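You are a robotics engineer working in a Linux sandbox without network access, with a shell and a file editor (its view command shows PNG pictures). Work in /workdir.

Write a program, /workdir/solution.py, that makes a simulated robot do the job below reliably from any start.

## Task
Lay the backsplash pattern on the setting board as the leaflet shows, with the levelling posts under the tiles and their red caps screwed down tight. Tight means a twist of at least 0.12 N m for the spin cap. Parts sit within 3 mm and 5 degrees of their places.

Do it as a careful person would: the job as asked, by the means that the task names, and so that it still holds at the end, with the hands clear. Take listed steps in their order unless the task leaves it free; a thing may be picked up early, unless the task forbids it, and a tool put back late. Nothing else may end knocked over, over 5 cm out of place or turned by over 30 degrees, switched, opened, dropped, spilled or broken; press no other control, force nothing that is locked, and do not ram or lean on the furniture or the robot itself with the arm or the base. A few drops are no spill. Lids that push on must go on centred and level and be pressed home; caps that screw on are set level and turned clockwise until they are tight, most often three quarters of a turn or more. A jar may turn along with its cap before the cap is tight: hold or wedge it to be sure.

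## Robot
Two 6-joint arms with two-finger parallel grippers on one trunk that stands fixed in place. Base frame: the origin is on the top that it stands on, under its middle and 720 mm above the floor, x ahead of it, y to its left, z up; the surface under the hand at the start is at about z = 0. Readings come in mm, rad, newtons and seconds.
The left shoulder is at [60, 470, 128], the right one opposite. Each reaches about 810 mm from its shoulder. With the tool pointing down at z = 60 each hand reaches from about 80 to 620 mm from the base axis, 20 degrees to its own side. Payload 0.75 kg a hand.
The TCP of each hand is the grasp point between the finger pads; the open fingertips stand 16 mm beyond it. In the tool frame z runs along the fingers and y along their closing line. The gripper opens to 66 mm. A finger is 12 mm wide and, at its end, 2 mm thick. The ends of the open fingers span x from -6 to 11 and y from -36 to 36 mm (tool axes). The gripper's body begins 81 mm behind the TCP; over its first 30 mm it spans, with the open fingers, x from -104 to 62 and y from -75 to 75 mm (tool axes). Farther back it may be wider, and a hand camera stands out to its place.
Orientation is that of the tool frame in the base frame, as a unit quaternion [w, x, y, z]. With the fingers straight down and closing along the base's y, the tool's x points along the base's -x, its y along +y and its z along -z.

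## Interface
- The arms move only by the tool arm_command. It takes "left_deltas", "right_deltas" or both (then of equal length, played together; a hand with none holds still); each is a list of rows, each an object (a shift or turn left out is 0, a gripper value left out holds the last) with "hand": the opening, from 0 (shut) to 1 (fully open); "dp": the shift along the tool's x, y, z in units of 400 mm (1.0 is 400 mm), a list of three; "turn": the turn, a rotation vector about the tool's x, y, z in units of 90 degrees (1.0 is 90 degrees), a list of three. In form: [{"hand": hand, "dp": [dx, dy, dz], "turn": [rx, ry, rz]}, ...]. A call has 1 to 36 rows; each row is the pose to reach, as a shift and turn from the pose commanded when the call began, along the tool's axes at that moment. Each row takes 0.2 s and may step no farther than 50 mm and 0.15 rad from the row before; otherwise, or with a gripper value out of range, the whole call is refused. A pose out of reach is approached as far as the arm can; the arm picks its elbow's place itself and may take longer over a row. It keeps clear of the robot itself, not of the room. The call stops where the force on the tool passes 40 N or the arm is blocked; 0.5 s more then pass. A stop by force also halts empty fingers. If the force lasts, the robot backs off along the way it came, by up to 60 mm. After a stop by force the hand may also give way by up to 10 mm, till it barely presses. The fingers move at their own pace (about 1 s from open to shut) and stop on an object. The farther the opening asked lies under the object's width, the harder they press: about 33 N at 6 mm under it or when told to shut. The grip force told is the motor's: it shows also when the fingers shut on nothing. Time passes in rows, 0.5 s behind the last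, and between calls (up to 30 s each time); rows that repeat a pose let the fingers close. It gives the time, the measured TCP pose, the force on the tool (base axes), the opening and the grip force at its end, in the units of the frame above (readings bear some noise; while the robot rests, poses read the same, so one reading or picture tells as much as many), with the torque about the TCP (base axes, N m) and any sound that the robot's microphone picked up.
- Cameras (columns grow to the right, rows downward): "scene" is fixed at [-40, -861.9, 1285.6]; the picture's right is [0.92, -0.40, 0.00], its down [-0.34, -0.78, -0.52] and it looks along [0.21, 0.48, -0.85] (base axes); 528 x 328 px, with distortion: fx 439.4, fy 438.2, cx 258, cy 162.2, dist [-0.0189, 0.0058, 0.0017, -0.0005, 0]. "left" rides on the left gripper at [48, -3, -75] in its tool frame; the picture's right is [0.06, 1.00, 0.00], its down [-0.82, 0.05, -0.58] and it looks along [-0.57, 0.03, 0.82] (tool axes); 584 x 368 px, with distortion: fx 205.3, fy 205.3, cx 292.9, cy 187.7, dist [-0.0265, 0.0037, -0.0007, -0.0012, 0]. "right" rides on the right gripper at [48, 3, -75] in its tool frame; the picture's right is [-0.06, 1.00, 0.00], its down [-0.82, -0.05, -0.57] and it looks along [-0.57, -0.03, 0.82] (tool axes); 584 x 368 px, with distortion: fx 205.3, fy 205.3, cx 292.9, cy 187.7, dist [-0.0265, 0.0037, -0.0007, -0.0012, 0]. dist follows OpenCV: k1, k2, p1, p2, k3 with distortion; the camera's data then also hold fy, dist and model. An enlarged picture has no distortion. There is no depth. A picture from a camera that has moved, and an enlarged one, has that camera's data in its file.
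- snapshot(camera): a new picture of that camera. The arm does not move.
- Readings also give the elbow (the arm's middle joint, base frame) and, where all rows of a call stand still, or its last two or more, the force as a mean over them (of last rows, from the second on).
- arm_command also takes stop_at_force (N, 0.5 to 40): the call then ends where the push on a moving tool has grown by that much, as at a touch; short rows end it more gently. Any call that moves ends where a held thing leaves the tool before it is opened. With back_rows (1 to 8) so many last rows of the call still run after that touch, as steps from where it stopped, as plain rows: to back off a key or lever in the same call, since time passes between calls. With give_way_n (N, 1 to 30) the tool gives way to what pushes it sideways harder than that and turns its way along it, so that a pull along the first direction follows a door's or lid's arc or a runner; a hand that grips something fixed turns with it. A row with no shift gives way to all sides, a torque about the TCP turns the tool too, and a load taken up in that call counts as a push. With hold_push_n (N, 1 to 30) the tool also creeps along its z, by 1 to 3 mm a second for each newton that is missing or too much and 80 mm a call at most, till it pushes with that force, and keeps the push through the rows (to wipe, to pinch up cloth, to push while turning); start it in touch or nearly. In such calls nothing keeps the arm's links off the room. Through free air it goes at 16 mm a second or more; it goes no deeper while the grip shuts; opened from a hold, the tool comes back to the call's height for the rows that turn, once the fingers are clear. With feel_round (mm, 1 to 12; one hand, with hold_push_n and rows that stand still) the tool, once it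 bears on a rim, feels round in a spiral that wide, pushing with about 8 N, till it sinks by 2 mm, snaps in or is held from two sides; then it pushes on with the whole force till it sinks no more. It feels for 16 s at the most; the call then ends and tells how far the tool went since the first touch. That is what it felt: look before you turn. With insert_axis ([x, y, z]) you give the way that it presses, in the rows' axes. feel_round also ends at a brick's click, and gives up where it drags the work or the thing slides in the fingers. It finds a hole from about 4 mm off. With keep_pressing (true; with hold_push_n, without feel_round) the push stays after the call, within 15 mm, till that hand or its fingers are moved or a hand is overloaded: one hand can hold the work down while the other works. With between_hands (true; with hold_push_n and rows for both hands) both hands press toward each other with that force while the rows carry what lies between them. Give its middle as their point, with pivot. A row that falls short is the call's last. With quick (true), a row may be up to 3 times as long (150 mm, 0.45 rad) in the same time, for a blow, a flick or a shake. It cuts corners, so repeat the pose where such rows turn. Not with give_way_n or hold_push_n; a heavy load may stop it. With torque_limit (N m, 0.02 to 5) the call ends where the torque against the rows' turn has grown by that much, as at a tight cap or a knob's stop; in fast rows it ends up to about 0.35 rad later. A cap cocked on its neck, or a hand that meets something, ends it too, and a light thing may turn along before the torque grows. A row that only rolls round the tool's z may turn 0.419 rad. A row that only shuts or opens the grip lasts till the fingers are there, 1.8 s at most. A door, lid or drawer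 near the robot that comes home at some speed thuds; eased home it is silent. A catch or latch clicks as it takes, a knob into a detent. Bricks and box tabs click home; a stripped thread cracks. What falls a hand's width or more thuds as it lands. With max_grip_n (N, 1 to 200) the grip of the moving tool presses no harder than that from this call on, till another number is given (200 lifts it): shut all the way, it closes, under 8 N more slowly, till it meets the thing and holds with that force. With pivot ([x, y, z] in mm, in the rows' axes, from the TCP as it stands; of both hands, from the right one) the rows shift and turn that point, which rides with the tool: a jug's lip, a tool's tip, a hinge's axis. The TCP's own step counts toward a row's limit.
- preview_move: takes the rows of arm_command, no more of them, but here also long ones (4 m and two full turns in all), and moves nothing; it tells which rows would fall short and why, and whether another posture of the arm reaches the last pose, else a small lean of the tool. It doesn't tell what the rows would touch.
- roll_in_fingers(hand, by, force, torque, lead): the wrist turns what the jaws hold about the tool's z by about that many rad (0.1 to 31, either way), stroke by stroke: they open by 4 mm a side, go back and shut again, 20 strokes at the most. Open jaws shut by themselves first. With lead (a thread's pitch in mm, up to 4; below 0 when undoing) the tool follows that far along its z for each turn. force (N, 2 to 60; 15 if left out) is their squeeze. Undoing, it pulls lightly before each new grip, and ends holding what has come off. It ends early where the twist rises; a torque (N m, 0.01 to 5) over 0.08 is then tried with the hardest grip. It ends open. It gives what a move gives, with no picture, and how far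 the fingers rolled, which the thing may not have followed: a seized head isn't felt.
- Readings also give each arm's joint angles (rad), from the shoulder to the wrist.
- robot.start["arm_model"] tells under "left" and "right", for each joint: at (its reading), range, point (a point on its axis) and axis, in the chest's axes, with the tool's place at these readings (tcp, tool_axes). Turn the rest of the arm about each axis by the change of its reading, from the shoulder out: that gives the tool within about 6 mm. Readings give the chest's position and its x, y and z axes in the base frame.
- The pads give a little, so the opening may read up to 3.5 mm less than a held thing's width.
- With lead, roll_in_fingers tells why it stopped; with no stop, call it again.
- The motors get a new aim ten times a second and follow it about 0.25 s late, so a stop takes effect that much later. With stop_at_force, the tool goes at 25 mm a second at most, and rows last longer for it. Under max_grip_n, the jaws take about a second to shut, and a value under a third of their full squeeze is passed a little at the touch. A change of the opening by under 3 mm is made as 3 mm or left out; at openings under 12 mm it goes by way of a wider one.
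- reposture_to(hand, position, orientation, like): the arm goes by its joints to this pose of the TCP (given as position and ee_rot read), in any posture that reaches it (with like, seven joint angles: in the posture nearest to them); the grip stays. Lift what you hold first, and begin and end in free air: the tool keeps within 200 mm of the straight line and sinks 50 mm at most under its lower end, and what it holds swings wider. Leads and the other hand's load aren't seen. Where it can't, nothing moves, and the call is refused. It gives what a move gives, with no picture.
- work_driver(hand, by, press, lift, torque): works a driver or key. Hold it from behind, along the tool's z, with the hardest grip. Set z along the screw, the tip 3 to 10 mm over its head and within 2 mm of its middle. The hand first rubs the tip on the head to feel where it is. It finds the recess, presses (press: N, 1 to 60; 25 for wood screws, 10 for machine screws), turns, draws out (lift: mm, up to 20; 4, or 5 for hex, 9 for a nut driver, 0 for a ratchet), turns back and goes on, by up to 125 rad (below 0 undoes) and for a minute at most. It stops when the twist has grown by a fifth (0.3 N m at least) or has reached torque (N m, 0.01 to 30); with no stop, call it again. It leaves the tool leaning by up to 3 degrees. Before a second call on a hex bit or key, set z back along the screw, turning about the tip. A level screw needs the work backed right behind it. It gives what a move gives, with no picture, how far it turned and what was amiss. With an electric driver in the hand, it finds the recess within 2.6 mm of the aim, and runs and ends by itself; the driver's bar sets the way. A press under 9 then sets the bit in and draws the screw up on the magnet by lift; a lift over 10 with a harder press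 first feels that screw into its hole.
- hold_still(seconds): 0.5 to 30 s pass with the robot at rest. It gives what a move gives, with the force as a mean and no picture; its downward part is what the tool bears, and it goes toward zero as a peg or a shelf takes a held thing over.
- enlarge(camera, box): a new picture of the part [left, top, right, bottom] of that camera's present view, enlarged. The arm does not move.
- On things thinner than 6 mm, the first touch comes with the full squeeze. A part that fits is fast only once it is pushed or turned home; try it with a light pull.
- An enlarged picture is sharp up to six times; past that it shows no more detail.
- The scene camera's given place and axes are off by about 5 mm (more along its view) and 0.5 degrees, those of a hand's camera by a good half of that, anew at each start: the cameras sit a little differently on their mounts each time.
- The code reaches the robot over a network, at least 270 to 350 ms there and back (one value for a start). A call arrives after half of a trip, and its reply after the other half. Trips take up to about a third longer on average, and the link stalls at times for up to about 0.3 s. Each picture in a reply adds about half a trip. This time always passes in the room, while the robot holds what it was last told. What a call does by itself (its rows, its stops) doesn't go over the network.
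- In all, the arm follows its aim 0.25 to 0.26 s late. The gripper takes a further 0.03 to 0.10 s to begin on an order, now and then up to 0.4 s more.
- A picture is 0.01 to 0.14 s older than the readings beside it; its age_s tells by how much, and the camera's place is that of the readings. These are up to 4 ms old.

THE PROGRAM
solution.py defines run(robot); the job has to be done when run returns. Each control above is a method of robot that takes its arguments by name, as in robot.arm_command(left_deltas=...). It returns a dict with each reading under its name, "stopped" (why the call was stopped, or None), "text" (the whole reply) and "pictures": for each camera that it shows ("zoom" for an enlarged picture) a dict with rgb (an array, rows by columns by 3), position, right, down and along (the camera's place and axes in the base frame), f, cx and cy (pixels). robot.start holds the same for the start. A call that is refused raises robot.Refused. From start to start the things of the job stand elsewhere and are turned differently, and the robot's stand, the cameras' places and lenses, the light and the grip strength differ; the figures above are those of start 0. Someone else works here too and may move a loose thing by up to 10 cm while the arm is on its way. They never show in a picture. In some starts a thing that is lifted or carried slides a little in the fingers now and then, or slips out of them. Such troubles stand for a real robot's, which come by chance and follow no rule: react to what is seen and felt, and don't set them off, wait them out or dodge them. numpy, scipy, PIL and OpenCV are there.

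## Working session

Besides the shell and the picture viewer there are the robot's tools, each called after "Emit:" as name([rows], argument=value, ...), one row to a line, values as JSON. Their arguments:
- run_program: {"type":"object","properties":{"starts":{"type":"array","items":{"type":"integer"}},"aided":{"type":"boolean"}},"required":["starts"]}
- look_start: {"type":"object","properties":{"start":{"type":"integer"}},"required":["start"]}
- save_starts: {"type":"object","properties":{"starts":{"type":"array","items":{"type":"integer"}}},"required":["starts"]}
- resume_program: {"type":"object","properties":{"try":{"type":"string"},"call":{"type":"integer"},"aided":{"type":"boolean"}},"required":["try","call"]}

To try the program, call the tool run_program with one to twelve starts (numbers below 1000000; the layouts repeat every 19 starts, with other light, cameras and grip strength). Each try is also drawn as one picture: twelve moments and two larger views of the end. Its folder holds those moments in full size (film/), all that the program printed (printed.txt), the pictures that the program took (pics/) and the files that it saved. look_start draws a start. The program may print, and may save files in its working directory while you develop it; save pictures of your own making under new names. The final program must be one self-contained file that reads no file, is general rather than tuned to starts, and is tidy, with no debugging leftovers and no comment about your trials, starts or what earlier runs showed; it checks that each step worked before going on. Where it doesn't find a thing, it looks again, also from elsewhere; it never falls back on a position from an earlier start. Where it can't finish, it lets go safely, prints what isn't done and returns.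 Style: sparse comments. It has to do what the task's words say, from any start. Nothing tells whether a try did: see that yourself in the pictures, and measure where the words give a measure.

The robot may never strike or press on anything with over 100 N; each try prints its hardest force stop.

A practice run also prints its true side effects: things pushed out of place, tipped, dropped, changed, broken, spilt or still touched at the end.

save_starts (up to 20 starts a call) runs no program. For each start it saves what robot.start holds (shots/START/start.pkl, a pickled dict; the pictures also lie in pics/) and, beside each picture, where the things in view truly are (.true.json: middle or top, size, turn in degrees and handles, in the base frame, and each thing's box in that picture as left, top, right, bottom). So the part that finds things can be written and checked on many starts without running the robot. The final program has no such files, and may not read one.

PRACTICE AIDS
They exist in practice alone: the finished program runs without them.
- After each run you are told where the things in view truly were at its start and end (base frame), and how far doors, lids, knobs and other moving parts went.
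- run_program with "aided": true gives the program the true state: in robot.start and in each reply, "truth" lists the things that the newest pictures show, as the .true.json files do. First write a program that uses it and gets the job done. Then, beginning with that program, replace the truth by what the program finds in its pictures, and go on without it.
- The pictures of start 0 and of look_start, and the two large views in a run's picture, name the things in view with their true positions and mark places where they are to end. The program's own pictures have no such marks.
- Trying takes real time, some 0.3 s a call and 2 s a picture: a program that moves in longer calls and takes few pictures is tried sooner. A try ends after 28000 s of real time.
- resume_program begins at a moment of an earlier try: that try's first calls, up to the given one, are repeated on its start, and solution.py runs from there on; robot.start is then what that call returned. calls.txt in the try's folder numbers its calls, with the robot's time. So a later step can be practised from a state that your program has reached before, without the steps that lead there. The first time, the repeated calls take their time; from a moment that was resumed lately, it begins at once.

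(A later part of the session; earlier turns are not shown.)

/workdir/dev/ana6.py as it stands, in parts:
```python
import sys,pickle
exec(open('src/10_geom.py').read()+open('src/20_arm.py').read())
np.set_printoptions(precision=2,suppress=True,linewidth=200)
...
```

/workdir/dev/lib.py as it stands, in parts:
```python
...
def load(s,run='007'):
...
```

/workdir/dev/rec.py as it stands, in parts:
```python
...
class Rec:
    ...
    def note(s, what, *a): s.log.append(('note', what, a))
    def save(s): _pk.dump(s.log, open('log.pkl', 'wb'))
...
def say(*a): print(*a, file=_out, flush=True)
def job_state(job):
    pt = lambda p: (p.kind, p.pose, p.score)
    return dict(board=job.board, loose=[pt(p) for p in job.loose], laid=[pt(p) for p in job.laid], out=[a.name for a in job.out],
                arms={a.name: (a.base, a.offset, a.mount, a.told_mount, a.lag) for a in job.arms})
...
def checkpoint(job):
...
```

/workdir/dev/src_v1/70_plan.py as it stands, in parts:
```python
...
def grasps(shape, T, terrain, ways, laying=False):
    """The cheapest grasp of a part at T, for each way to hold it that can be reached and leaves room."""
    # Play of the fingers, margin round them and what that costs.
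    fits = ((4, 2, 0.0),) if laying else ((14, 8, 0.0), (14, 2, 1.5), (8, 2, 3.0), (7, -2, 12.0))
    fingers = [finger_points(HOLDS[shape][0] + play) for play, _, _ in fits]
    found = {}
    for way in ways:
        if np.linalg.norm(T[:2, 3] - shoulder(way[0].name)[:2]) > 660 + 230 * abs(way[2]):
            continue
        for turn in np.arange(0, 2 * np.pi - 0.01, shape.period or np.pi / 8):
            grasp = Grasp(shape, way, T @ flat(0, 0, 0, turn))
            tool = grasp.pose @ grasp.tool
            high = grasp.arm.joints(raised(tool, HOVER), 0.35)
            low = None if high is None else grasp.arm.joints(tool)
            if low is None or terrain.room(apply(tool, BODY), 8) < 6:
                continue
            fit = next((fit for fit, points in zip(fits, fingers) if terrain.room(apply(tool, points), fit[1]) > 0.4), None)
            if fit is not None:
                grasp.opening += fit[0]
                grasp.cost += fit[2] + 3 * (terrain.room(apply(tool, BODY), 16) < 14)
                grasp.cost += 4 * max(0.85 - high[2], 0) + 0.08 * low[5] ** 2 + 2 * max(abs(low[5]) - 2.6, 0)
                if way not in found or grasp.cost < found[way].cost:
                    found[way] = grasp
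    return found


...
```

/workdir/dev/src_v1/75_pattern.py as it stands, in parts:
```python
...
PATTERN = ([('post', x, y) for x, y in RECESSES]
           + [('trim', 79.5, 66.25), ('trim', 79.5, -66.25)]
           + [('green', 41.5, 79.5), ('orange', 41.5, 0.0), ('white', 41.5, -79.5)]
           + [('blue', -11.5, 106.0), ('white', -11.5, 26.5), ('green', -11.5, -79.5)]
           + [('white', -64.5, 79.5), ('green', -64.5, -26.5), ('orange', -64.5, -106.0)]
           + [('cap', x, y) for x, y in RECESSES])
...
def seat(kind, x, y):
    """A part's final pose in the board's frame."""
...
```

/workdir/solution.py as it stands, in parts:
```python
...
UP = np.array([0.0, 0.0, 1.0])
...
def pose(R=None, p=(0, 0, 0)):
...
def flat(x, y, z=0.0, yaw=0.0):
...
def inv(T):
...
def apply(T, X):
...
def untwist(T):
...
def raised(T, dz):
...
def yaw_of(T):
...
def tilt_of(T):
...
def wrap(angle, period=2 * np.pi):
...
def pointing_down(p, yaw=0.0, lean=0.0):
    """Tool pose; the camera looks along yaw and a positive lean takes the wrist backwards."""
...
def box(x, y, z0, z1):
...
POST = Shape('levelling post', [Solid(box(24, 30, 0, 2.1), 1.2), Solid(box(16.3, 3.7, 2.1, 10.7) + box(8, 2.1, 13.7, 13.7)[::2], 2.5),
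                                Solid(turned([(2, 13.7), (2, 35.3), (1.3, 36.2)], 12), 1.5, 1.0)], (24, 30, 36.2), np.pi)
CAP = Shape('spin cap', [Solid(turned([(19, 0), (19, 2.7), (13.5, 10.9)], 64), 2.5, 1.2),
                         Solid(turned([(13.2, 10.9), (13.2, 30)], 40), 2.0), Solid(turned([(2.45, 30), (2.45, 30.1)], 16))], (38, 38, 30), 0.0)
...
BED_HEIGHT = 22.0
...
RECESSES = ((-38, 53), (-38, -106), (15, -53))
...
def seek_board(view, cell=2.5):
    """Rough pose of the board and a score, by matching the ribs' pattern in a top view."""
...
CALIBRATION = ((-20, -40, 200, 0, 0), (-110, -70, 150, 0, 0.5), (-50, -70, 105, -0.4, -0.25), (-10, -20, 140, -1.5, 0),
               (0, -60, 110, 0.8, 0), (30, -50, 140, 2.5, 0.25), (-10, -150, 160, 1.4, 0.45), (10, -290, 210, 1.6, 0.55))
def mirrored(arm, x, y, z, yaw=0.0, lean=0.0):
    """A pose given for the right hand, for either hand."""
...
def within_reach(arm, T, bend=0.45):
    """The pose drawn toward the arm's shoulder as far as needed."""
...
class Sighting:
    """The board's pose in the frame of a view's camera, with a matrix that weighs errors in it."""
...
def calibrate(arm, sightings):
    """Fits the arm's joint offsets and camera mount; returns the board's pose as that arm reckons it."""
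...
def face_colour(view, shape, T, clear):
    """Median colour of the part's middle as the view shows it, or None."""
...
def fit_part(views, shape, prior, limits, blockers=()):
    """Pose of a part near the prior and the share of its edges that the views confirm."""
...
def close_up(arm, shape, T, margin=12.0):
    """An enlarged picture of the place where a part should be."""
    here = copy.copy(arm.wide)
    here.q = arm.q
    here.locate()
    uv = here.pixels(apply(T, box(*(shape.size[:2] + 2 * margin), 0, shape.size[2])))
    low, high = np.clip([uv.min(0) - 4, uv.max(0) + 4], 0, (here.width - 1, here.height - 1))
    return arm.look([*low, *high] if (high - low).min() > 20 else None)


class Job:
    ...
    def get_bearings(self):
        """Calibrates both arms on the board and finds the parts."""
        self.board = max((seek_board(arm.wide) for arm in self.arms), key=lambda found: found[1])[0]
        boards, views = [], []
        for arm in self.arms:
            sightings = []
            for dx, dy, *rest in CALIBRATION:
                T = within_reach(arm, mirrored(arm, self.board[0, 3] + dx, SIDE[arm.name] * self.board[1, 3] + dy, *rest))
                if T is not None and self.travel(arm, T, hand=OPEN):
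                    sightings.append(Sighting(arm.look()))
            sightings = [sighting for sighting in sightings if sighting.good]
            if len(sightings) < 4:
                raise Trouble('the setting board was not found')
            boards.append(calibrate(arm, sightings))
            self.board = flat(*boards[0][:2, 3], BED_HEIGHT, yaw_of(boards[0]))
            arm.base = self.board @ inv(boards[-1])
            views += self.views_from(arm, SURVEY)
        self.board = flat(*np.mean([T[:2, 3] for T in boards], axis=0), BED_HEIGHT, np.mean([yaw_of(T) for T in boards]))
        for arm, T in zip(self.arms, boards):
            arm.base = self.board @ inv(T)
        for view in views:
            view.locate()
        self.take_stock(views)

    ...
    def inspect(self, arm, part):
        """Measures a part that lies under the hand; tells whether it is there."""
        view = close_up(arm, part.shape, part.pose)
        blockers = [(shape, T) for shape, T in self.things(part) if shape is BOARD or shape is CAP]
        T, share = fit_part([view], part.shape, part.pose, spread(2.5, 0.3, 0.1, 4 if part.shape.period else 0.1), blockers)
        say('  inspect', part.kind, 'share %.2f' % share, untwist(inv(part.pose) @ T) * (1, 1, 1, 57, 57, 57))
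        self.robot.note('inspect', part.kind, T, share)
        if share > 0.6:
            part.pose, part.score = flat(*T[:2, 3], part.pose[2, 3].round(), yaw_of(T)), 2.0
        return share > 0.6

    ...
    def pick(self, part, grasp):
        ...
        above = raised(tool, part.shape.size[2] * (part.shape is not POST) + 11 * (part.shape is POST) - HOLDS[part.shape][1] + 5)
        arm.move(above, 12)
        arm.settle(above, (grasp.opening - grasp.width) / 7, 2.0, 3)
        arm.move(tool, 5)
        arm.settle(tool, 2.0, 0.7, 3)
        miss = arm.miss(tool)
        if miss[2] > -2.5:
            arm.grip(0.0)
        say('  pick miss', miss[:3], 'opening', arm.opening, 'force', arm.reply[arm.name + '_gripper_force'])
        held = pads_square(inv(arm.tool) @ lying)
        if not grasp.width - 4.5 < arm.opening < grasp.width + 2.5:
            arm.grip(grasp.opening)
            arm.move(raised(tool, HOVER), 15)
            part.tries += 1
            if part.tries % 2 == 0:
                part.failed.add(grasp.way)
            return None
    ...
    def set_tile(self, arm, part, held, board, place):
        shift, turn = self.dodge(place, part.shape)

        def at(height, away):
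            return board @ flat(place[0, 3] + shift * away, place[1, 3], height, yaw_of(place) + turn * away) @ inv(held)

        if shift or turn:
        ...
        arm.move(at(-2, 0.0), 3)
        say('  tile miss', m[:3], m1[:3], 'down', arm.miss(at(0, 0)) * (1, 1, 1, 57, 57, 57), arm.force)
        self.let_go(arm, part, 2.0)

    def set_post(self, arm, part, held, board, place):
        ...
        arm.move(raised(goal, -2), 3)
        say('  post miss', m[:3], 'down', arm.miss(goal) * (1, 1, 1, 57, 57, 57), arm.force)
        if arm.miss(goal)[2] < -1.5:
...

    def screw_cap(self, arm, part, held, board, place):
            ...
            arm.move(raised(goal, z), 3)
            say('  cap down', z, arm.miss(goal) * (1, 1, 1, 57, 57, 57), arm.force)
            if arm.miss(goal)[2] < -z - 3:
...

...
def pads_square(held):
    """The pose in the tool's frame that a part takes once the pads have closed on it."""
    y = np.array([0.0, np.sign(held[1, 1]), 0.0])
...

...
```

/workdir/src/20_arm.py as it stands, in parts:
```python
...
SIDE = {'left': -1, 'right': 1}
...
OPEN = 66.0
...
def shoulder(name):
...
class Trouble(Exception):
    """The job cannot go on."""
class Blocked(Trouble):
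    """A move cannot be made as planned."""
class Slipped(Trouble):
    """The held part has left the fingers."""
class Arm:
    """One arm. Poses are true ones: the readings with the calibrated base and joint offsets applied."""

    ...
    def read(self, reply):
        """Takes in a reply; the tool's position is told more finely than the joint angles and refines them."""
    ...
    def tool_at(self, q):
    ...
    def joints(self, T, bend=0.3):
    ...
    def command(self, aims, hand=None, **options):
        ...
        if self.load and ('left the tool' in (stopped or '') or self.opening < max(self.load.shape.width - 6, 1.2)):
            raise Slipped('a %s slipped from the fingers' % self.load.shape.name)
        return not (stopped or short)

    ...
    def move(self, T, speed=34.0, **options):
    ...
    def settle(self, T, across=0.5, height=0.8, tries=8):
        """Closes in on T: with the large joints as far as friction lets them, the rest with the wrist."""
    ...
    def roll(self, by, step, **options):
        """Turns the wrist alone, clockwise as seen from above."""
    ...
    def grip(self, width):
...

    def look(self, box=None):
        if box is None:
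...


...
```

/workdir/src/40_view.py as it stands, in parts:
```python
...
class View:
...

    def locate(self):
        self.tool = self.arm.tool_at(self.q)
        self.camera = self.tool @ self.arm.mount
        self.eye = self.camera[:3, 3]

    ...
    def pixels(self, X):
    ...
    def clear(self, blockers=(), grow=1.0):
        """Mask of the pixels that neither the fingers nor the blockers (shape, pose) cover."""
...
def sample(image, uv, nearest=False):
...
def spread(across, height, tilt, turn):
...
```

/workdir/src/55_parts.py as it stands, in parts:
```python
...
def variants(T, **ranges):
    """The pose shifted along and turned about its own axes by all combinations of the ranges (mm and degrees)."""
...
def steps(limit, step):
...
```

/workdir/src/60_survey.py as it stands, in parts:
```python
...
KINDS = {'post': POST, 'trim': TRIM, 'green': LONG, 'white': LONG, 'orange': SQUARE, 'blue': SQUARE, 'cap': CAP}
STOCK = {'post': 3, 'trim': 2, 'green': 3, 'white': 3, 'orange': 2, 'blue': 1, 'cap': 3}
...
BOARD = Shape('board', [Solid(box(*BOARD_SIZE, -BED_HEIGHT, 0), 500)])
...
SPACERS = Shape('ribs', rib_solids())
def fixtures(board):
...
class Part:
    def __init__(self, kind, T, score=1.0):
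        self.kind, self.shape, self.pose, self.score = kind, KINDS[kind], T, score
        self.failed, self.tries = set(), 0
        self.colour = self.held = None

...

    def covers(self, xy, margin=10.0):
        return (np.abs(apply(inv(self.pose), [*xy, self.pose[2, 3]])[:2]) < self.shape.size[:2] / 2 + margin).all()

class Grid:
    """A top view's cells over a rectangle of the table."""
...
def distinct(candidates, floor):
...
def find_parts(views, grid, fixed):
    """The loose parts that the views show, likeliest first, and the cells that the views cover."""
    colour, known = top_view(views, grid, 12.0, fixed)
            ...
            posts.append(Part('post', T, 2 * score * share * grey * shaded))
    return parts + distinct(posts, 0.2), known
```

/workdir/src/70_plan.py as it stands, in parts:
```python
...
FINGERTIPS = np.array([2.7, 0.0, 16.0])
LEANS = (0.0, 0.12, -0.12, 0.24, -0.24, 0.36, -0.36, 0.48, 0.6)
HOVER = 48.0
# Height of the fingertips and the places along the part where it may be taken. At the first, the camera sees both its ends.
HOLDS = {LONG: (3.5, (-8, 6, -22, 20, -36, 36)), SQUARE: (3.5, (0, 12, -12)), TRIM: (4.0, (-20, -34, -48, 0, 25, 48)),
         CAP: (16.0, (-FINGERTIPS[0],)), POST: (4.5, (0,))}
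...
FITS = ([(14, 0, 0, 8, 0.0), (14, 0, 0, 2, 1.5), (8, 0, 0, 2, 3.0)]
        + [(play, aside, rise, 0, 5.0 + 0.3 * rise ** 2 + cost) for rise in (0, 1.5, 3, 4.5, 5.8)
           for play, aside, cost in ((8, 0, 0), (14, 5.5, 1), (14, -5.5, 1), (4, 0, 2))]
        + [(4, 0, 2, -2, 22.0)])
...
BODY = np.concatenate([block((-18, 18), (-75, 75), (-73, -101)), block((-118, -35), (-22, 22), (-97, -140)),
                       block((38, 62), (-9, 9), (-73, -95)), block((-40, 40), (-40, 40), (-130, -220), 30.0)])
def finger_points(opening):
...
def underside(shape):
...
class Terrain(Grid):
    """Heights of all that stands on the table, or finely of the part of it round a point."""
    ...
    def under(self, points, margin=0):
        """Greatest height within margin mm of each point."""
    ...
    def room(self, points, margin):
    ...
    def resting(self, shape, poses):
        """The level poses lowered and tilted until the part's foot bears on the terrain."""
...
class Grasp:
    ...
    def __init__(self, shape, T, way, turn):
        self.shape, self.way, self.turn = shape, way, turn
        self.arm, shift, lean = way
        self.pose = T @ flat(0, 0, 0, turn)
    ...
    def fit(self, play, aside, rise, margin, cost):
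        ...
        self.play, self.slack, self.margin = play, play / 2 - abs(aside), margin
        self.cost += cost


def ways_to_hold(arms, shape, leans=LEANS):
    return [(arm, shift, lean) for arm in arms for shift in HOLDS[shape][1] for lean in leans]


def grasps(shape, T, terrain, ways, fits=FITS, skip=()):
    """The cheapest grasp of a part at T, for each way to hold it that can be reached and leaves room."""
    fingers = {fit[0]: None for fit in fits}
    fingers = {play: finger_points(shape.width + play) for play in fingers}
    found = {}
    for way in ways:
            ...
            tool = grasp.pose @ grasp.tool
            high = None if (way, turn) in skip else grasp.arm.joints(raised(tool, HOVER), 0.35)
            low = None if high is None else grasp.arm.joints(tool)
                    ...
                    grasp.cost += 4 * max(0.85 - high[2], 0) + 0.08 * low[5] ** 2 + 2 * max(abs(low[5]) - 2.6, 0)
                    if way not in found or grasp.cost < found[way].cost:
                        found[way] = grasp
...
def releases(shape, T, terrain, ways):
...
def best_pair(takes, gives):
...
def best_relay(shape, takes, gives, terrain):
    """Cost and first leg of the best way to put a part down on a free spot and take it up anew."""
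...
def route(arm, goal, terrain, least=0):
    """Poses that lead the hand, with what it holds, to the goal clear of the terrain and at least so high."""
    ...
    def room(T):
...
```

```bash
cd /workdir; python3 - <<'E'
p='src/70_plan.py'; s=open(p).read()
s=s.replace("(-8, 6, -22, 20, -36, 36)","(-8, 0, 10, -22, 22, -36, 36)")
s=s.replace("def grasps(shape, T, terrain, ways, fits=FITS, skip=()):","def grasps(shape, T, terrain, ways, fits=FITS, failed=()):")
s=s.replace("    fingers = {fit[0]: None for fit in fits}\n    fingers = {play: finger_points(shape.width + play) for play in fingers}\n","    fingers = {play: finger_points(shape.width + play) for play in {fit[0] for fit in fits}}\n")
s=s.replace("high = None if (way, turn) in skip else grasp.arm.joints(raised(tool, HOVER), 0.35)","high = grasp.arm.joints(raised(tool, HOVER), 0.35)")
s=s.replace('''                    if way not in found''','''                    grasp.cost += sum(6 * grasp.likeness(other) for other in failed)
                    if way not in found''')
s=s.replace('''        self.shape, self.way, self.turn = shape, way, turn
''','''        self.shape, self.way = shape, way
''')
s=s.replace('''        self.cost += cost

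''','''        self.cost += cost

    def likeness(self, other):
        gap = untwist(inv(other.pose @ other.tool) @ self.pose @ self.tool) / (30, 30, 30, 0.35, 0.35, 0.35)
        return np.exp(-gap @ gap) * (self.arm is other.arm)

''')
open(p,'w').write(s)
p='src/60_survey.py'; s=open(p).read()
s=s.replace("self.failed, self.tries = set(), 0\n        self.colour = self.held = None","self.failed, self.colour, self.held = [], None, None")
s=s.replace('''    def covers(''','''    def sits_at(self, place):
        """Whether it is down in that place; for a cap, whether it is on the stem there."""
        off = inv(place) @ self.pose
        if self.shape is CAP:
            return np.hypot(*off[:2, 3]) < 3 and off[2, 3] < 14 and tilt_of(off) < 0.2
        foot = np.array(box(*self.shape.size[:2], 0, 0))
        gaps = apply(off @ flat(0, 0, 0, wrap(yaw_of(off), self.shape.period) - yaw_of(off)), foot) - foot
        return np.abs(gaps[:, :2]).max() < 2.6 and gaps[:, 2].max() < 1.8

    def covers(''')
open(p,'w').write(s)
p='src/20_arm.py'; s=open(p).read()
s=s.replace("raise Slipped('a %s slipped from the fingers' % self.load.shape.name)","raise Slipped('a %s slipped from the %s hand' % (self.load.shape.name, self.name))")
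s=s.replace('''    def look(self''','''    def foresee(self, T, opening=OPEN):
        """A view without a picture of its own, for the geometry of the camera at a tool pose."""
        view = copy.copy(self.wide)
        view.opening = opening
        view.locate(T)
        return view

    def look(self''').replace("def foresee(self, T, opening=OPEN):","def foresee(self, T):").replace("        view.opening = opening\n","        view.opening = OPEN\n")
open(p,'w').write(s)
p='src/40_view.py'; s=open(p).read()
s=s.replace('''    def locate(self):
        self.tool = self.arm.tool_at(self.q)
''','''    def locate(self, tool=None):
        self.tool = self.arm.tool_at(self.q) if tool is None else tool
''')
open(p,'w').write(s)
p='src/75_pattern.py'; s=open(p).read()
s+='''

def dodge(place, shape):
    """Shift across the row and turn that keep a tile 1 mm farther off the posts beside its place on the board."""
    beside = [(y - place[1, 3], np.sign(place[0, 3] - x)) for x, y in RECESSES
              if abs(x - place[0, 3]) < 30 and abs(y - place[1, 3]) < shape.size[0] / 2 + 8]
    if len(beside) == 2:
        return 0.0, -beside[0][1] / beside[0][0]
    return (beside[0][1] if beside else 0.0), 0.0
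'''
open(p,'w').write(s)
E
cat > src/80_job.py <<'E'

# ---------------------------------------------------------------- the job

# Place, height, yaw and lean of the right hand; mirrored for the left.
SURVEY = ((330, -110, 230, 1.57, 0.3), (350, -130, 230, 1.57, 0), (350, -250, 240, 1.57, 0), (350, -370, 240, 1.57, 0),
          (370, -490, 240, 1.57, 0), (380, -610, 240, 1.57, 0), (440, -420, 240, 0, 0.25), (400, -230, 240, 0, 0.25),
          (300, -330, 240, 0, 0), (190, -200, 240, 0, 0))
SURVEY_SHIFTS = ((0, 0, 0, 0, 0), (45, 40, -30, -0.5, 0), (-45, -40, -30, 0.5, 0))
REST = (260, -560, 240, 0.3)
TIGHT = 0.33


def close_up(arm, shape, T, margin=12.0):
    """An enlarged picture of the place where a part should be."""
    here = arm.foresee(arm.tool)
    uv = here.pixels(apply(T, box(*(shape.size[:2] + 2 * margin), 0, shape.size[2])))
    low, high = np.clip([uv.min(0) - 4, uv.max(0) + 4], 0, (here.width - 1, here.height - 1))
    return arm.look([*low, *high] if (high - low).min() > 20 else None)


def pads_square(held):
    """The pose in the tool's frame that a part takes once the pads have closed on it."""
    y = np.array([0.0, np.sign(held[1, 1]), 0.0])
    z = held[:3, 2] * (1, 0, 1) / np.hypot(held[0, 2], held[2, 2])
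    return pose(np.c_[np.cross(y, z), y, z], held[:3, 3] * (1, 0, 1))


def levelled(T, z=0.0):
    return flat(*T[:2, 3], z, yaw_of(T))


class Job:
    def __init__(self, robot):
        self.robot, self.arms = robot, [Arm(robot, name) for name in ('right', 'left')]
        self.board, self.loose, self.laid = None, [], []
        self.out, self.surveys = set(self.arms), 0

    # -- getting about

    def things(self, without=None):
        return fixtures(self.board) + [(part.shape, part.pose) for part in self.loose + self.laid if part is not without]

    def terrain(self, without=None, near=None):
        return Terrain(self.board, self.things(without) + [(SPACERS, self.board)], near)

    def go(self, arm, goal, **options):
        for least in (0, 130, 170):
            if all(arm.move(T, **options) for T in route(arm, goal, self.terrain(), least)):
                return
            say('  go stopped', extra(arm))
            if np.linalg.norm(arm.miss(goal)[:3]) < 40:
                break
        raise Blocked('the %s hand did not get where it should' % arm.name)

    def park(self, arm):
        if arm in self.out:
            self.go(arm, mirrored(arm, *REST), hand=OPEN)
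            self.out.discard(arm)

    def travel(self, arm, goal, **options):
        for other in self.arms:
            if other is not arm:
                self.park(other)
        self.out.add(arm)
        self.go(arm, goal, **options)

    def visit(self, arm, goal):
        """Brings the empty hand to a pose to look from, if it can."""
        try:
            if goal is not None:
                self.travel(arm, goal, hand=OPEN)
        except Blocked:
            return False
        return goal is not None

    def rise(self, arm, height=HOVER):
        here = arm.tool
        arm.move(raised(here, 10), 4)
        arm.move(within_reach(arm, raised(here, height), 0.25), 14)

    # -- finding things

    def get_bearings(self):
        """Calibrates both arms on the board and finds the parts."""
        self.board = max((seek_board(arm.wide) for arm in self.arms), key=lambda found: found[1])[0]
        boards, views = [], []
        for arm in self.arms:
            sightings = []
            for dx, dy, *rest in CALIBRATION:
                if self.visit(arm, within_reach(arm, mirrored(arm, self.board[0, 3] + dx, SIDE[arm.name] * self.board[1, 3] + dy, *rest))):
                    sightings.append(Sighting(arm.look()))
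            sightings = [sighting for sighting in sightings if sighting.good]
            if len(sightings) < 4:
                raise Trouble('the setting board was not found')
            boards.append(calibrate(arm, sightings))
            say('calibrated', arm.name, len(sightings), arm.offset * 57.3, boards[-1][:3, 3])
            self.board = levelled(boards[0], BED_HEIGHT)
            arm.base = self.board @ inv(boards[-1])
            views += self.views_from(arm, SURVEY)
        self.board = flat(*np.mean([T[:2, 3] for T in boards], axis=0), BED_HEIGHT, np.mean([yaw_of(T) for T in boards]))
        for arm, T in zip(self.arms, boards):
            arm.base = self.board @ inv(T)
        for view in views:
            view.locate()
        self.take_stock(views)

    def views_from(self, arm, stations):
        return [arm.look() for station in stations if self.visit(arm, within_reach(arm, mirrored(arm, *station)))]

    def survey(self, near=None):
        """Looks over the table anew, all of it or the part near a point; each full round looks from other places."""
        self.surveys += near is None
        views, stations = [], np.add(SURVEY, SURVEY_SHIFTS[self.surveys % 3 if near is None else 0])
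        for arm in sorted(self.arms, key=lambda arm: arm not in self.out):
            spots = [apply(mirrored(arm, *station), (-10, 0, station[2]))[:2] for station in stations]
            views += self.views_from(arm, [s for s, spot in zip(stations, spots) if near is None or np.linalg.norm(spot - near) < 240])
        self.take_stock(views, near)

    def take_stock(self, views, near=None):
        x, y = self.board[:2, 3]
        low, high = np.array([40, y - 640]), np.array([x + 420, y + 640])
        if near is not None:
            low, high = np.maximum(low, near - 230), np.minimum(high, near + 230)
        kept = [part for part in self.loose if part.astray or (near is not None and np.linalg.norm(part.at - near) >= 160)]
        fixed = fixtures(self.board) + [(part.shape, part.pose) for part in self.laid + kept if part.astray]
        found = [part for part in find_parts(views, Grid(low, high, 1.5), fixed) if near is None or np.linalg.norm(part.at - near) < 160]
        found = distinct(found + kept, 0.0)
        self.loose = [part for kind in KINDS for part in [part for part in found if part.kind == kind][:self.wanted(kind)]]
        say('stock', near, len(self.loose), [(p.kind[:2], *p.at.astype(int).tolist(), round(float(p.score), 2)) for p in self.loose])

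    def wanted(self, kind):
        return STOCK[kind] - sum(part.kind == kind for part in self.laid)

    def views_round(self, arm, shape, T, height, margin, count, views=()):
        """Close-ups of a place from as many sides, each well away from those before."""
        views, terrain, stations = list(views), self.terrain(), []
        top = max(T[2, 3] + height, terrain.under(T[:3, 3], 50) + 34)
        outline = apply(T, underside(shape) + UP * shape.size[2])
        for yaw in yaw_of(arm.tool) + np.radians(np.arange(0, 360, 20)):
            station = within_reach(arm, pointing_down((*T[:2, 3], top), yaw))
            if station is not None and terrain.room(apply(station, BODY), 16) > 16:
                view = arm.foresee(station)
                stations.append((view, sample(view.clear(), view.pixels(outline), True).mean(), arm.joints(station)[5]))

        def merit(station):
            view, shown, wrist = station
            apart = min([np.linalg.norm((view.eye - other.eye)[:2]) for other in views] + [90])
            return shown + apart / 90 - 0.06 * abs(wrist - arm.q[5])

        while stations and len(views) < count:
            best = stations.pop(int(np.argmax([merit(station) for station in stations])))
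            if self.visit(arm, best[0].tool):
                views.append(close_up(arm, shape, T, margin))
        return views

    def search(self, part, views, guess, radius, span, place):
        """Finds how a part has come to lie, within a radius and a span of degrees of the guess."""
        shape = part.shape
        step = 1.5 if radius < 20 else 2.5
        turns = steps(span, np.degrees(2.6 * step / np.hypot(*shape.size[:2]))) if shape.period else [0.0]
        poses = variants(levelled(guess), x=steps(radius, step), y=steps(radius, step), yaw=turns)
        poses = self.terrain(part, guess[:2, 3]).resting(shape, poses)
        if shape is CAP and np.linalg.norm(place[:2, 3] - guess[:2, 3]) < radius:
            poses = np.r_[poses, variants(flat(*place[:3, 3], yaw_of(guess)), x=steps(2, 2), y=steps(2, 2), z=np.arange(0, 14, 1.5))]
        limits = spread(1.0, 0.8, 1.2, 1.2 if shape.period else 0.1)
        T, share = locate(views, shape, poses, part.colour, limits) if views else (guess, 0.0)
        say('  search', radius, len(views), 'share %.2f' % share, untwist(inv(guess) @ T) * DEG, 'z %.1f' % T[2, 3])
        self.robot.note('search', part.kind, T, share, guess, radius, span, len(views), part.colour, job_state(self))
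        if share > 0.55:
            part.pose, part.score = T if T[2, 3] > 2.5 or tilt_of(T) > 0.05 else levelled(T), 2.0
        return share > 0.55

    def find_again(self, arm, part, guess, place):
        """Finds a part that has fallen or been pushed away, and counts it among the loose ones."""
        if part in self.loose:
            self.loose.remove(part)
        for height, radius, span in ((85, 55, 30), (135, 90, 90)):
            guess = levelled(guess, self.terrain().under(guess[:3, 3]))
            views = self.views_round(arm, part.shape, guess, height, radius, 3)
            if self.search(part, views, guess, radius, min(span, np.degrees(part.shape.period) / 2), place):
                self.loose.append(part)
                return
        self.survey()
        if sum(other.kind == part.kind for other in self.loose) < self.wanted(part.kind):
            raise Trouble('a %s was lost' % part.shape.name)

    def inspect(self, arm, part):
        """Measures a part that lies under the hand; tells whether it is there."""
        view = close_up(arm, part.shape, part.pose)
        blockers = [] if part.astray else [(shape, T) for shape, T in self.things(part) if shape is BOARD or shape is CAP]
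        slack = 0.8 if part.astray else 2.5
        T, share = fit_part([view], part.shape, part.pose, spread(slack, 0.3, 0.1, 1.6 * slack if part.shape.period else 0.1), blockers)
        say('  inspect', 'share %.2f' % share, untwist(inv(part.pose) @ T) * DEG)
        self.robot.note('inspect', part.kind, T, share)
        colour = face_colour(view, part.shape, T, view.clear())
        if share < (0.5 if part.astray else 0.6) or colour is None:
            return False
        part.pose, part.score, part.colour = T if part.astray else levelled(T), 2.0, colour
        return True

    def in_hand(self, arm):
        """Measures how the held part sits in the fingers, where it may have slid."""
        part = arm.load
        view = close_up(arm, part.shape, arm.tool @ part.held, 11)
        before, limits = view.tool @ part.held, np.r_[1.0, 0.3, 0.8, np.radians([0.3, 1.2, 0.3])]
        best, most = before, 0.55
        for pitches in ([0.0], steps(15, 3)):
            poses = variants(before, x=steps(11, 1.3), z=np.arange(-10, 3.1, 1.3), pitch=pitches)
            T, share = locate([view], part.shape, poses, part.colour, limits, likely=before, count=4)
            if share > most:
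                best, most = T, share + 0.05
            if share > 0.75:
                break
        say('  in hand', 'share %.2f' % share, untwist(inv(before) @ best) * DEG, arm.opening)
        self.robot.note('hand', part.kind, best, share, part.held)
        part.held = inv(view.tool) @ best

    # -- handling

    def plan(self, kind, place):
        """The part to fetch, its grasp, the grasp at the far end, and whether that end is its place."""
        shape, parts = KINDS[kind], [part for part in self.loose if part.kind == kind]
        gives = releases(shape, place, self.setting(place, parts), ways_to_hold(self.arms, shape, LEANS[:1 if shape is CAP else 7]))
        choices = []
        for part in [part for part in parts if part.astray] or parts:
            takes = grasps(shape, part.pose, self.terrain(part, part.at), ways_to_hold(self.arms, shape), failed=part.failed)
            choices.append((best_pair(takes, gives), part, takes))
        for (cost, take, give), part, takes in sorted(choices, key=lambda choice: choice[0][0]):
            relay = best_relay(shape, takes, gives, self.terrain(part)) if cost > 5 else (np.inf, None, None)
            if relay[0] + 4 < cost:
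                return part, relay[1], relay[2], False
            if take is not None:
                return part, take, give, True
        return None

    def setting(self, place, without=()):
        """What the fingers must keep off at a place; the joints between the tiles have room for them."""
        parts = [part for part in self.laid if part.shape in (POST, CAP)]
        parts += [part for part in self.loose if not (part.astray and part in without)]
        return Terrain(self.board, fixtures(self.board) + [(part.shape, part.pose) for part in parts], place[:2, 3])

    def pick(self, part, grasp, place):
        """Takes the part up, if it still lies as the grasp expects."""
        arm, shape, before = grasp.arm, part.shape, part.pose
        self.travel(arm, raised(grasp.pose @ grasp.tool, HOVER), hand=shape.width + grasp.play)
        if not self.inspect(arm, part):
            if part.astray:
                part.failed.append(grasp)
                self.find_again(arm, part, part.pose, place)
            else:
                self.survey(part.at)
            return False
        moved = apply(part.pose, underside(shape)) - apply(before, underside(shape))
        if np.linalg.norm(moved, axis=1).max() > 1.5 + 0.7 * abs(grasp.margin):
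            return False
        lying = part.pose @ inv(before) @ grasp.pose
        tool = lying @ grasp.tool
        above = lying @ flat(0, 0, (11 if shape is POST else shape.size[2]) + 5 - apply(grasp.tool, FINGERTIPS)[2]) @ grasp.tool
        there = arm.move(above, 12)
        arm.settle(above, max(grasp.slack / 4, 0.4), 2.0, 3 if grasp.slack > 3 else 6)
        if there and arm.move(tool, 4):
            arm.settle(tool, 2.0, 0.7, 3)
        miss = arm.miss(tool)
        if miss[2] > -2.5:
            arm.grip(0.0)
        say('  pick miss', miss[:3], 'opening', arm.opening)
        if miss[2] <= -2.5 or abs(arm.opening + 0.7 - shape.width) > min(3.5, shape.width / 2):
            arm.grip(shape.width + grasp.play)
            self.rise(arm)
            part.failed.append(grasp)
            return False
        self.loose.remove(part)
        arm.load, part.pose, part.held = part, lying, pads_square(inv(arm.tool) @ lying)
        self.rise(arm)
        self.in_hand(arm)
        return True

    def carry(self, arm, T):
        """Brings the held part over a pose and checks how it is held."""
        self.travel(arm, within_reach(arm, raised(T, HOVER) @ inv(arm.load.held), 0.25), speed=26)
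        self.in_hand(arm)

    def let_go(self, arm, play):
        part = arm.load
        part.pose = arm.tool @ part.held
        self.loose.append(part)
        arm.grip(part.shape.width + play)
        self.rise(arm)

    def set_down(self, arm, spot):
        """Puts the held part down on a free spot."""
        part = arm.load
        self.carry(arm, spot)
        arm.move(raised(spot, 16) @ inv(part.held), 12)
        self.in_hand(arm)
        tool = spot @ inv(part.held)
        arm.move(raised(tool, -1), 4)
        arm.settle(raised(tool, -0.5), 5.0, 1.0, 2)
        reached = flat(*-arm.miss(tool)[:2]) @ spot
        self.let_go(arm, 8)
        part.pose = reached

    def lay(self, arm, place):
        """Sets the held part into its place on the board and looks how it has come to lie."""
        part = arm.load
        self.carry(arm, place)
        if self.setting(place).room(apply(place @ inv(part.held), finger_points(arm.opening + 3)), 1) < -1.5:
            raise Blocked('the fingers have no room at the place')
        {POST: self.set_post, CAP: self.set_cap}.get(part.shape, self.set_tile)(arm, part, place)
        self.let_go(arm, 10 if part.shape in (POST, CAP) else 2)
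        self.check(arm, part, place)

    def check(self, arm, part, place):
        guess = flat(*place[:3, 3], yaw_of(part.pose) if part.shape is CAP else yaw_of(place))
        arm.grip(OPEN)
        views = self.views_round(arm, part.shape, guess, HOVER + 20, 14, 2, [close_up(arm, part.shape, guess, 14)])
        if not self.search(part, views, guess, 9, 8, place):
            self.find_again(arm, part, guess, place)
        say('  sits', part.sits_at(place))

    def set_tile(self, arm, part, place):
        shift, turn = dodge(inv(self.board) @ place, part.shape)

        def at(height, away):
            return flat(*self.board[:3, 0] * shift * away) @ place @ flat(0, 0, height, turn * away) @ inv(part.held)

        if shift or turn:
            arm.move(at(39, 2.5), 8)
            arm.settle(at(39, 2.5), 1.3, 3.0, 2)
        for _ in range(3):
            arm.move(at(17, 2.0), 8)
            self.in_hand(arm)
            arm.settle(at(17, 2.0), 1.2, 3.0, 3)
            arm.move(at(9, 1.0), 5)
            arm.settle(at(9, 1.0), 0.8, 2.0, 2)
            arm.move(at(5, 0.4), 3)
            arm.settle(at(5, 0.4), 0.6, 1.5, 4)
            m = arm.miss(at(5, 0.4))
            arm.move(at(-1.5, 0.3), 3)
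            say('  tile miss', m[:3], 'down', arm.miss(at(0, 0)) * DEG)
            if arm.miss(at(0, 0))[2] > -2.4:
                break

    def set_post(self, arm, part, place):
        for _ in range(3):
            arm.move(raised(place, 16) @ inv(part.held), 10)
            self.in_hand(arm)
            tool = place @ inv(part.held)
            for height, speed in ((8.5, 5), (5, 2)):
                arm.move(raised(tool, height), speed)
                arm.settle(raised(tool, height), 0.35, 1.2 if height > 6 else 2.5, 6)
                say('  post miss', height, arm.miss(raised(tool, height))[:3])
            arm.move(raised(tool, -1), 2)
            say('  post down', arm.miss(tool) * DEG)
            if arm.miss(tool)[2] > -2.0:
                break

    def set_cap(self, arm, part, place):
        for _ in range(3):
            arm.move(raised(place, 32) @ inv(part.held), 10)
            self.in_hand(arm)
            tool = place @ inv(part.held)
            arm.move(raised(tool, 25), 5)
            arm.settle(raised(tool, 25), 0.7, 2.0, 4)
            arm.move(tool, 4)
            say('  cap down', arm.miss(tool) * DEG)
            if arm.miss(tool)[2] > -13:
                return
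        raise Blocked('the cap does not go onto the stem')

    def stroke(self, arm):
        """Turns the held cap clockwise as far as the wrist allows; tells whether it has come tight."""
        while arm.wrist < 2.5:
            if not arm.roll(min(2.7 - arm.wrist, 5.2), 0.15, torque_limit=0.12):
                for _ in range(12):
                    if arm.wrist > 2.9:
                        break
                    arm.roll(0.05, 0.05)
                    say('    creep %.2f %.3f %.2f' % (arm.wrist, SIDE[arm.name] * arm.lag[5], arm.torque), extra(arm))
                    if arm.torque >= TIGHT and SIDE[arm.name] * arm.lag[5] >= 0.04:
                        return True
        return False

    def screw(self, arm, cap, place):
        """Screws a cap that is on its stem down tight, gripping it anew on its flats for each stroke."""
        def hold(heading):
            return pointing_down(place[:3, 3] + UP * 34, heading)

        starts = [hold(yaw_of(cap.pose) + eighth * np.pi / 4) for eighth in range(8)]
        starts = [(SIDE[arm.name] * q[5], T) for T in starts for q in [arm.joints(T)] if q is not None and abs(q[5]) < 2.75]
        T = min(starts, key=lambda start: start[0])[1]
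        self.travel(arm, within_reach(arm, raised(T, HOVER), 0.25), hand=42)
        for _ in range(9):
            arm.move(T, 8)
            arm.settle(T, 0.7, 1.5, 3)
            arm.grip(0.0)
            arm.move(raised(T, -4), 3)
            tight = self.stroke(arm)
            say('  stroke', tight, 'wrist %.2f' % arm.wrist, arm.miss(T)[:3], arm.opening)
            arm.grip(42)
            cap.pose = flat(*cap.pose[:3, 3], yaw_of(arm.tool))
            if tight:
                break
            arm.roll(-np.floor((arm.wrist + 2.75) / (np.pi / 4)) * np.pi / 4, 0.4)
            T = hold(yaw_of(arm.tool) + np.pi)
        arm.roll(-0.5 * arm.wrist, 0.4)
        self.rise(arm)
        return tight

    def tighten(self, cap, place):
        able = [arm for arm in self.arms if arm.joints(pointing_down(place[:3, 3] + UP * 50, 0), 0.35) is not None]
        arm = min(able, key=lambda arm: np.linalg.norm(shoulder(arm.name) - place[:3, 3]) - 40 * (arm in self.out))
        for _ in range(3):
            tight = self.screw(arm, cap, place)
            self.check(arm, cap, place)
            if tight and cap.sits_at(place) and cap.pose[2, 3] < place[2, 3] + 1.5:
                return
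        raise Trouble('a cap could not be screwed down tight')

    def fetch(self, kind, place):
        """Takes a part one leg of the way to its place."""
        plan = self.plan(kind, place)
        if plan is None:
            if self.surveys > 5:
                raise Trouble('no %s was found that a hand can take' % KINDS[kind].name)
            return self.survey()
        part, take, give, direct = plan
        say('%.0f' % max(arm.reply['time_s'] for arm in self.arms), kind, part.at.astype(int), take.arm.name, take.way[1:], 'play', take.play,
            take.slack, take.margin, 'cost %.1f' % take.cost, 'to', give.pose[:2, 3].astype(int), direct)
        try:
            if self.pick(part, take, place):
                (self.lay if direct else self.set_down)(take.arm, give.pose)
        except Blocked as trouble:
            say('  BLOCKED', trouble)
            part.failed.append(take)
            if take.arm.load:
                self.set_down(take.arm, part.pose)

    def after_slip(self, place):
        arm = next(arm for arm in self.arms if arm.load)
        part, arm.load = arm.load, None
        now, back = arm.tool @ part.held, (arm.tool_at(arm.before) - arm.tool) @ part.held[:, 3]
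        guess = flat(*back[:2] * min(0.5, 25 / (np.linalg.norm(back) + 1e-6))) @ now
        say('  SLIP', now[:3, 3], back[:3], extra(arm))
        self.rise(arm, 25)
        self.find_again(arm, part, guess, place)

    def put(self, kind, place):
        """Brings one part of a kind into its place."""
        for _ in range(16):
            for part in self.loose:
                if part.kind == kind and part.sits_at(place):
                    if part.shape is CAP:
                        self.tighten(part, place)
                    self.loose.remove(part)
                    self.laid.append(part)
                    return
            try:
                self.fetch(kind, place)
            except Slipped:
                self.after_slip(place)
        raise Trouble('a %s could not be brought into its place' % KINDS[kind].name)
E
sed -i 's/    return parts + distinct(posts, 0.2), known/    return parts + distinct(posts, 0.2)/; s/"""The loose parts that the views show, likeliest first, and the cells that the views cover."""/"""The loose parts that the views show on the table."""/' src/60_survey.py
python3 - <<'E'
p='/workdir/dev/rec.py'; s=open(p).read()
s=s.replace("pt = lambda p: (p.kind, p.pose, p.score)","pt = lambda p: (p.kind, p.pose, p.score)")
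s+='''DEG = np.array([1, 1, 1, 57.3, 57.3, 57.3])
def extra(arm): return [l[:150] for l in arm.reply['text'].split('\\n') if not l.startswith(('left_', 'right_', 'chest', 'time')) and 'joints allow' not in l]
'''
open(p,'w').write(s)
E
cat > dev/j1.py <<'E'
def run(robot):
    robot = Rec(robot)
    try:
        job = Job(robot); job.get_bearings()
        for kind, x, y in PATTERN:
            checkpoint(job); job.put(kind, job.board @ seat(kind, x, y))
        checkpoint(job)
        job.visit(job.arms[0], within_reach(job.arms[0], pointing_down(job.board[:3, 3] + (-20, -30, 190), 0))); job.arms[0].look()
        for a in job.arms: job.park(a)
    except Exception as e:
        say(_tb.format_exc()); print('FAIL', len(job.laid), repr(e)[:200])
    finally:
        robot.save(); print('real', round(_tm.time() - robot.t0))
E
dev/mk.sh dev/j1.py; python3 -m pyflakes solution.py 2>&1 | head
```

```text
python3.13: No module named pyflakes
```

```bash
cd /workdir; ls; ls src dev runs | head -150; wc -l src/*.py solution.py
```

```text
dev
pics
runs
shots
solution.py
src
start0
dev:
ana1.py
ana2.py
ana3.py
ana4.py
ana5.py
ana6.py
base.py
calib007.pkl
draw.py
e1.py
ik0.py
j1.py
kin0.py
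lib.py
mk.sh
mont.py
p2.py
p3.py
p4.py
p5.py
p6.py
p7.py
p8.py
p9.py
rec.py
recal.py
src_v1
vis0.py
worlds

runs:
002_start0
003_start0
004_start11
004_start16
004_start6
005_start6
006_start6
007_start0
007_start1
007_start11
007_start13
007_start14
007_start18
007_start2
007_start3
007_start4
007_start5
007_start7
007_start9
008_start6
008_start8
009_start3
010_start1
010_start11
010_start14
010_start3
011_start14
012_start0

src:
10_geom.py
20_arm.py
30_shapes.py
40_view.py
45_board.py
50_calib.py
55_parts.py
60_survey.py
70_plan.py
75_pattern.py
80_job.py
    71 src/10_geom.py
   216 src/20_arm.py
    96 src/30_shapes.py
   161 src/40_view.py
    95 src/45_board.py
    56 src/50_calib.py
   105 src/55_parts.py
   195 src/60_survey.py
   198 src/70_plan.py
    23 src/75_pattern.py
   462 src/80_job.py
  1718 solution.py
  3396 total
```

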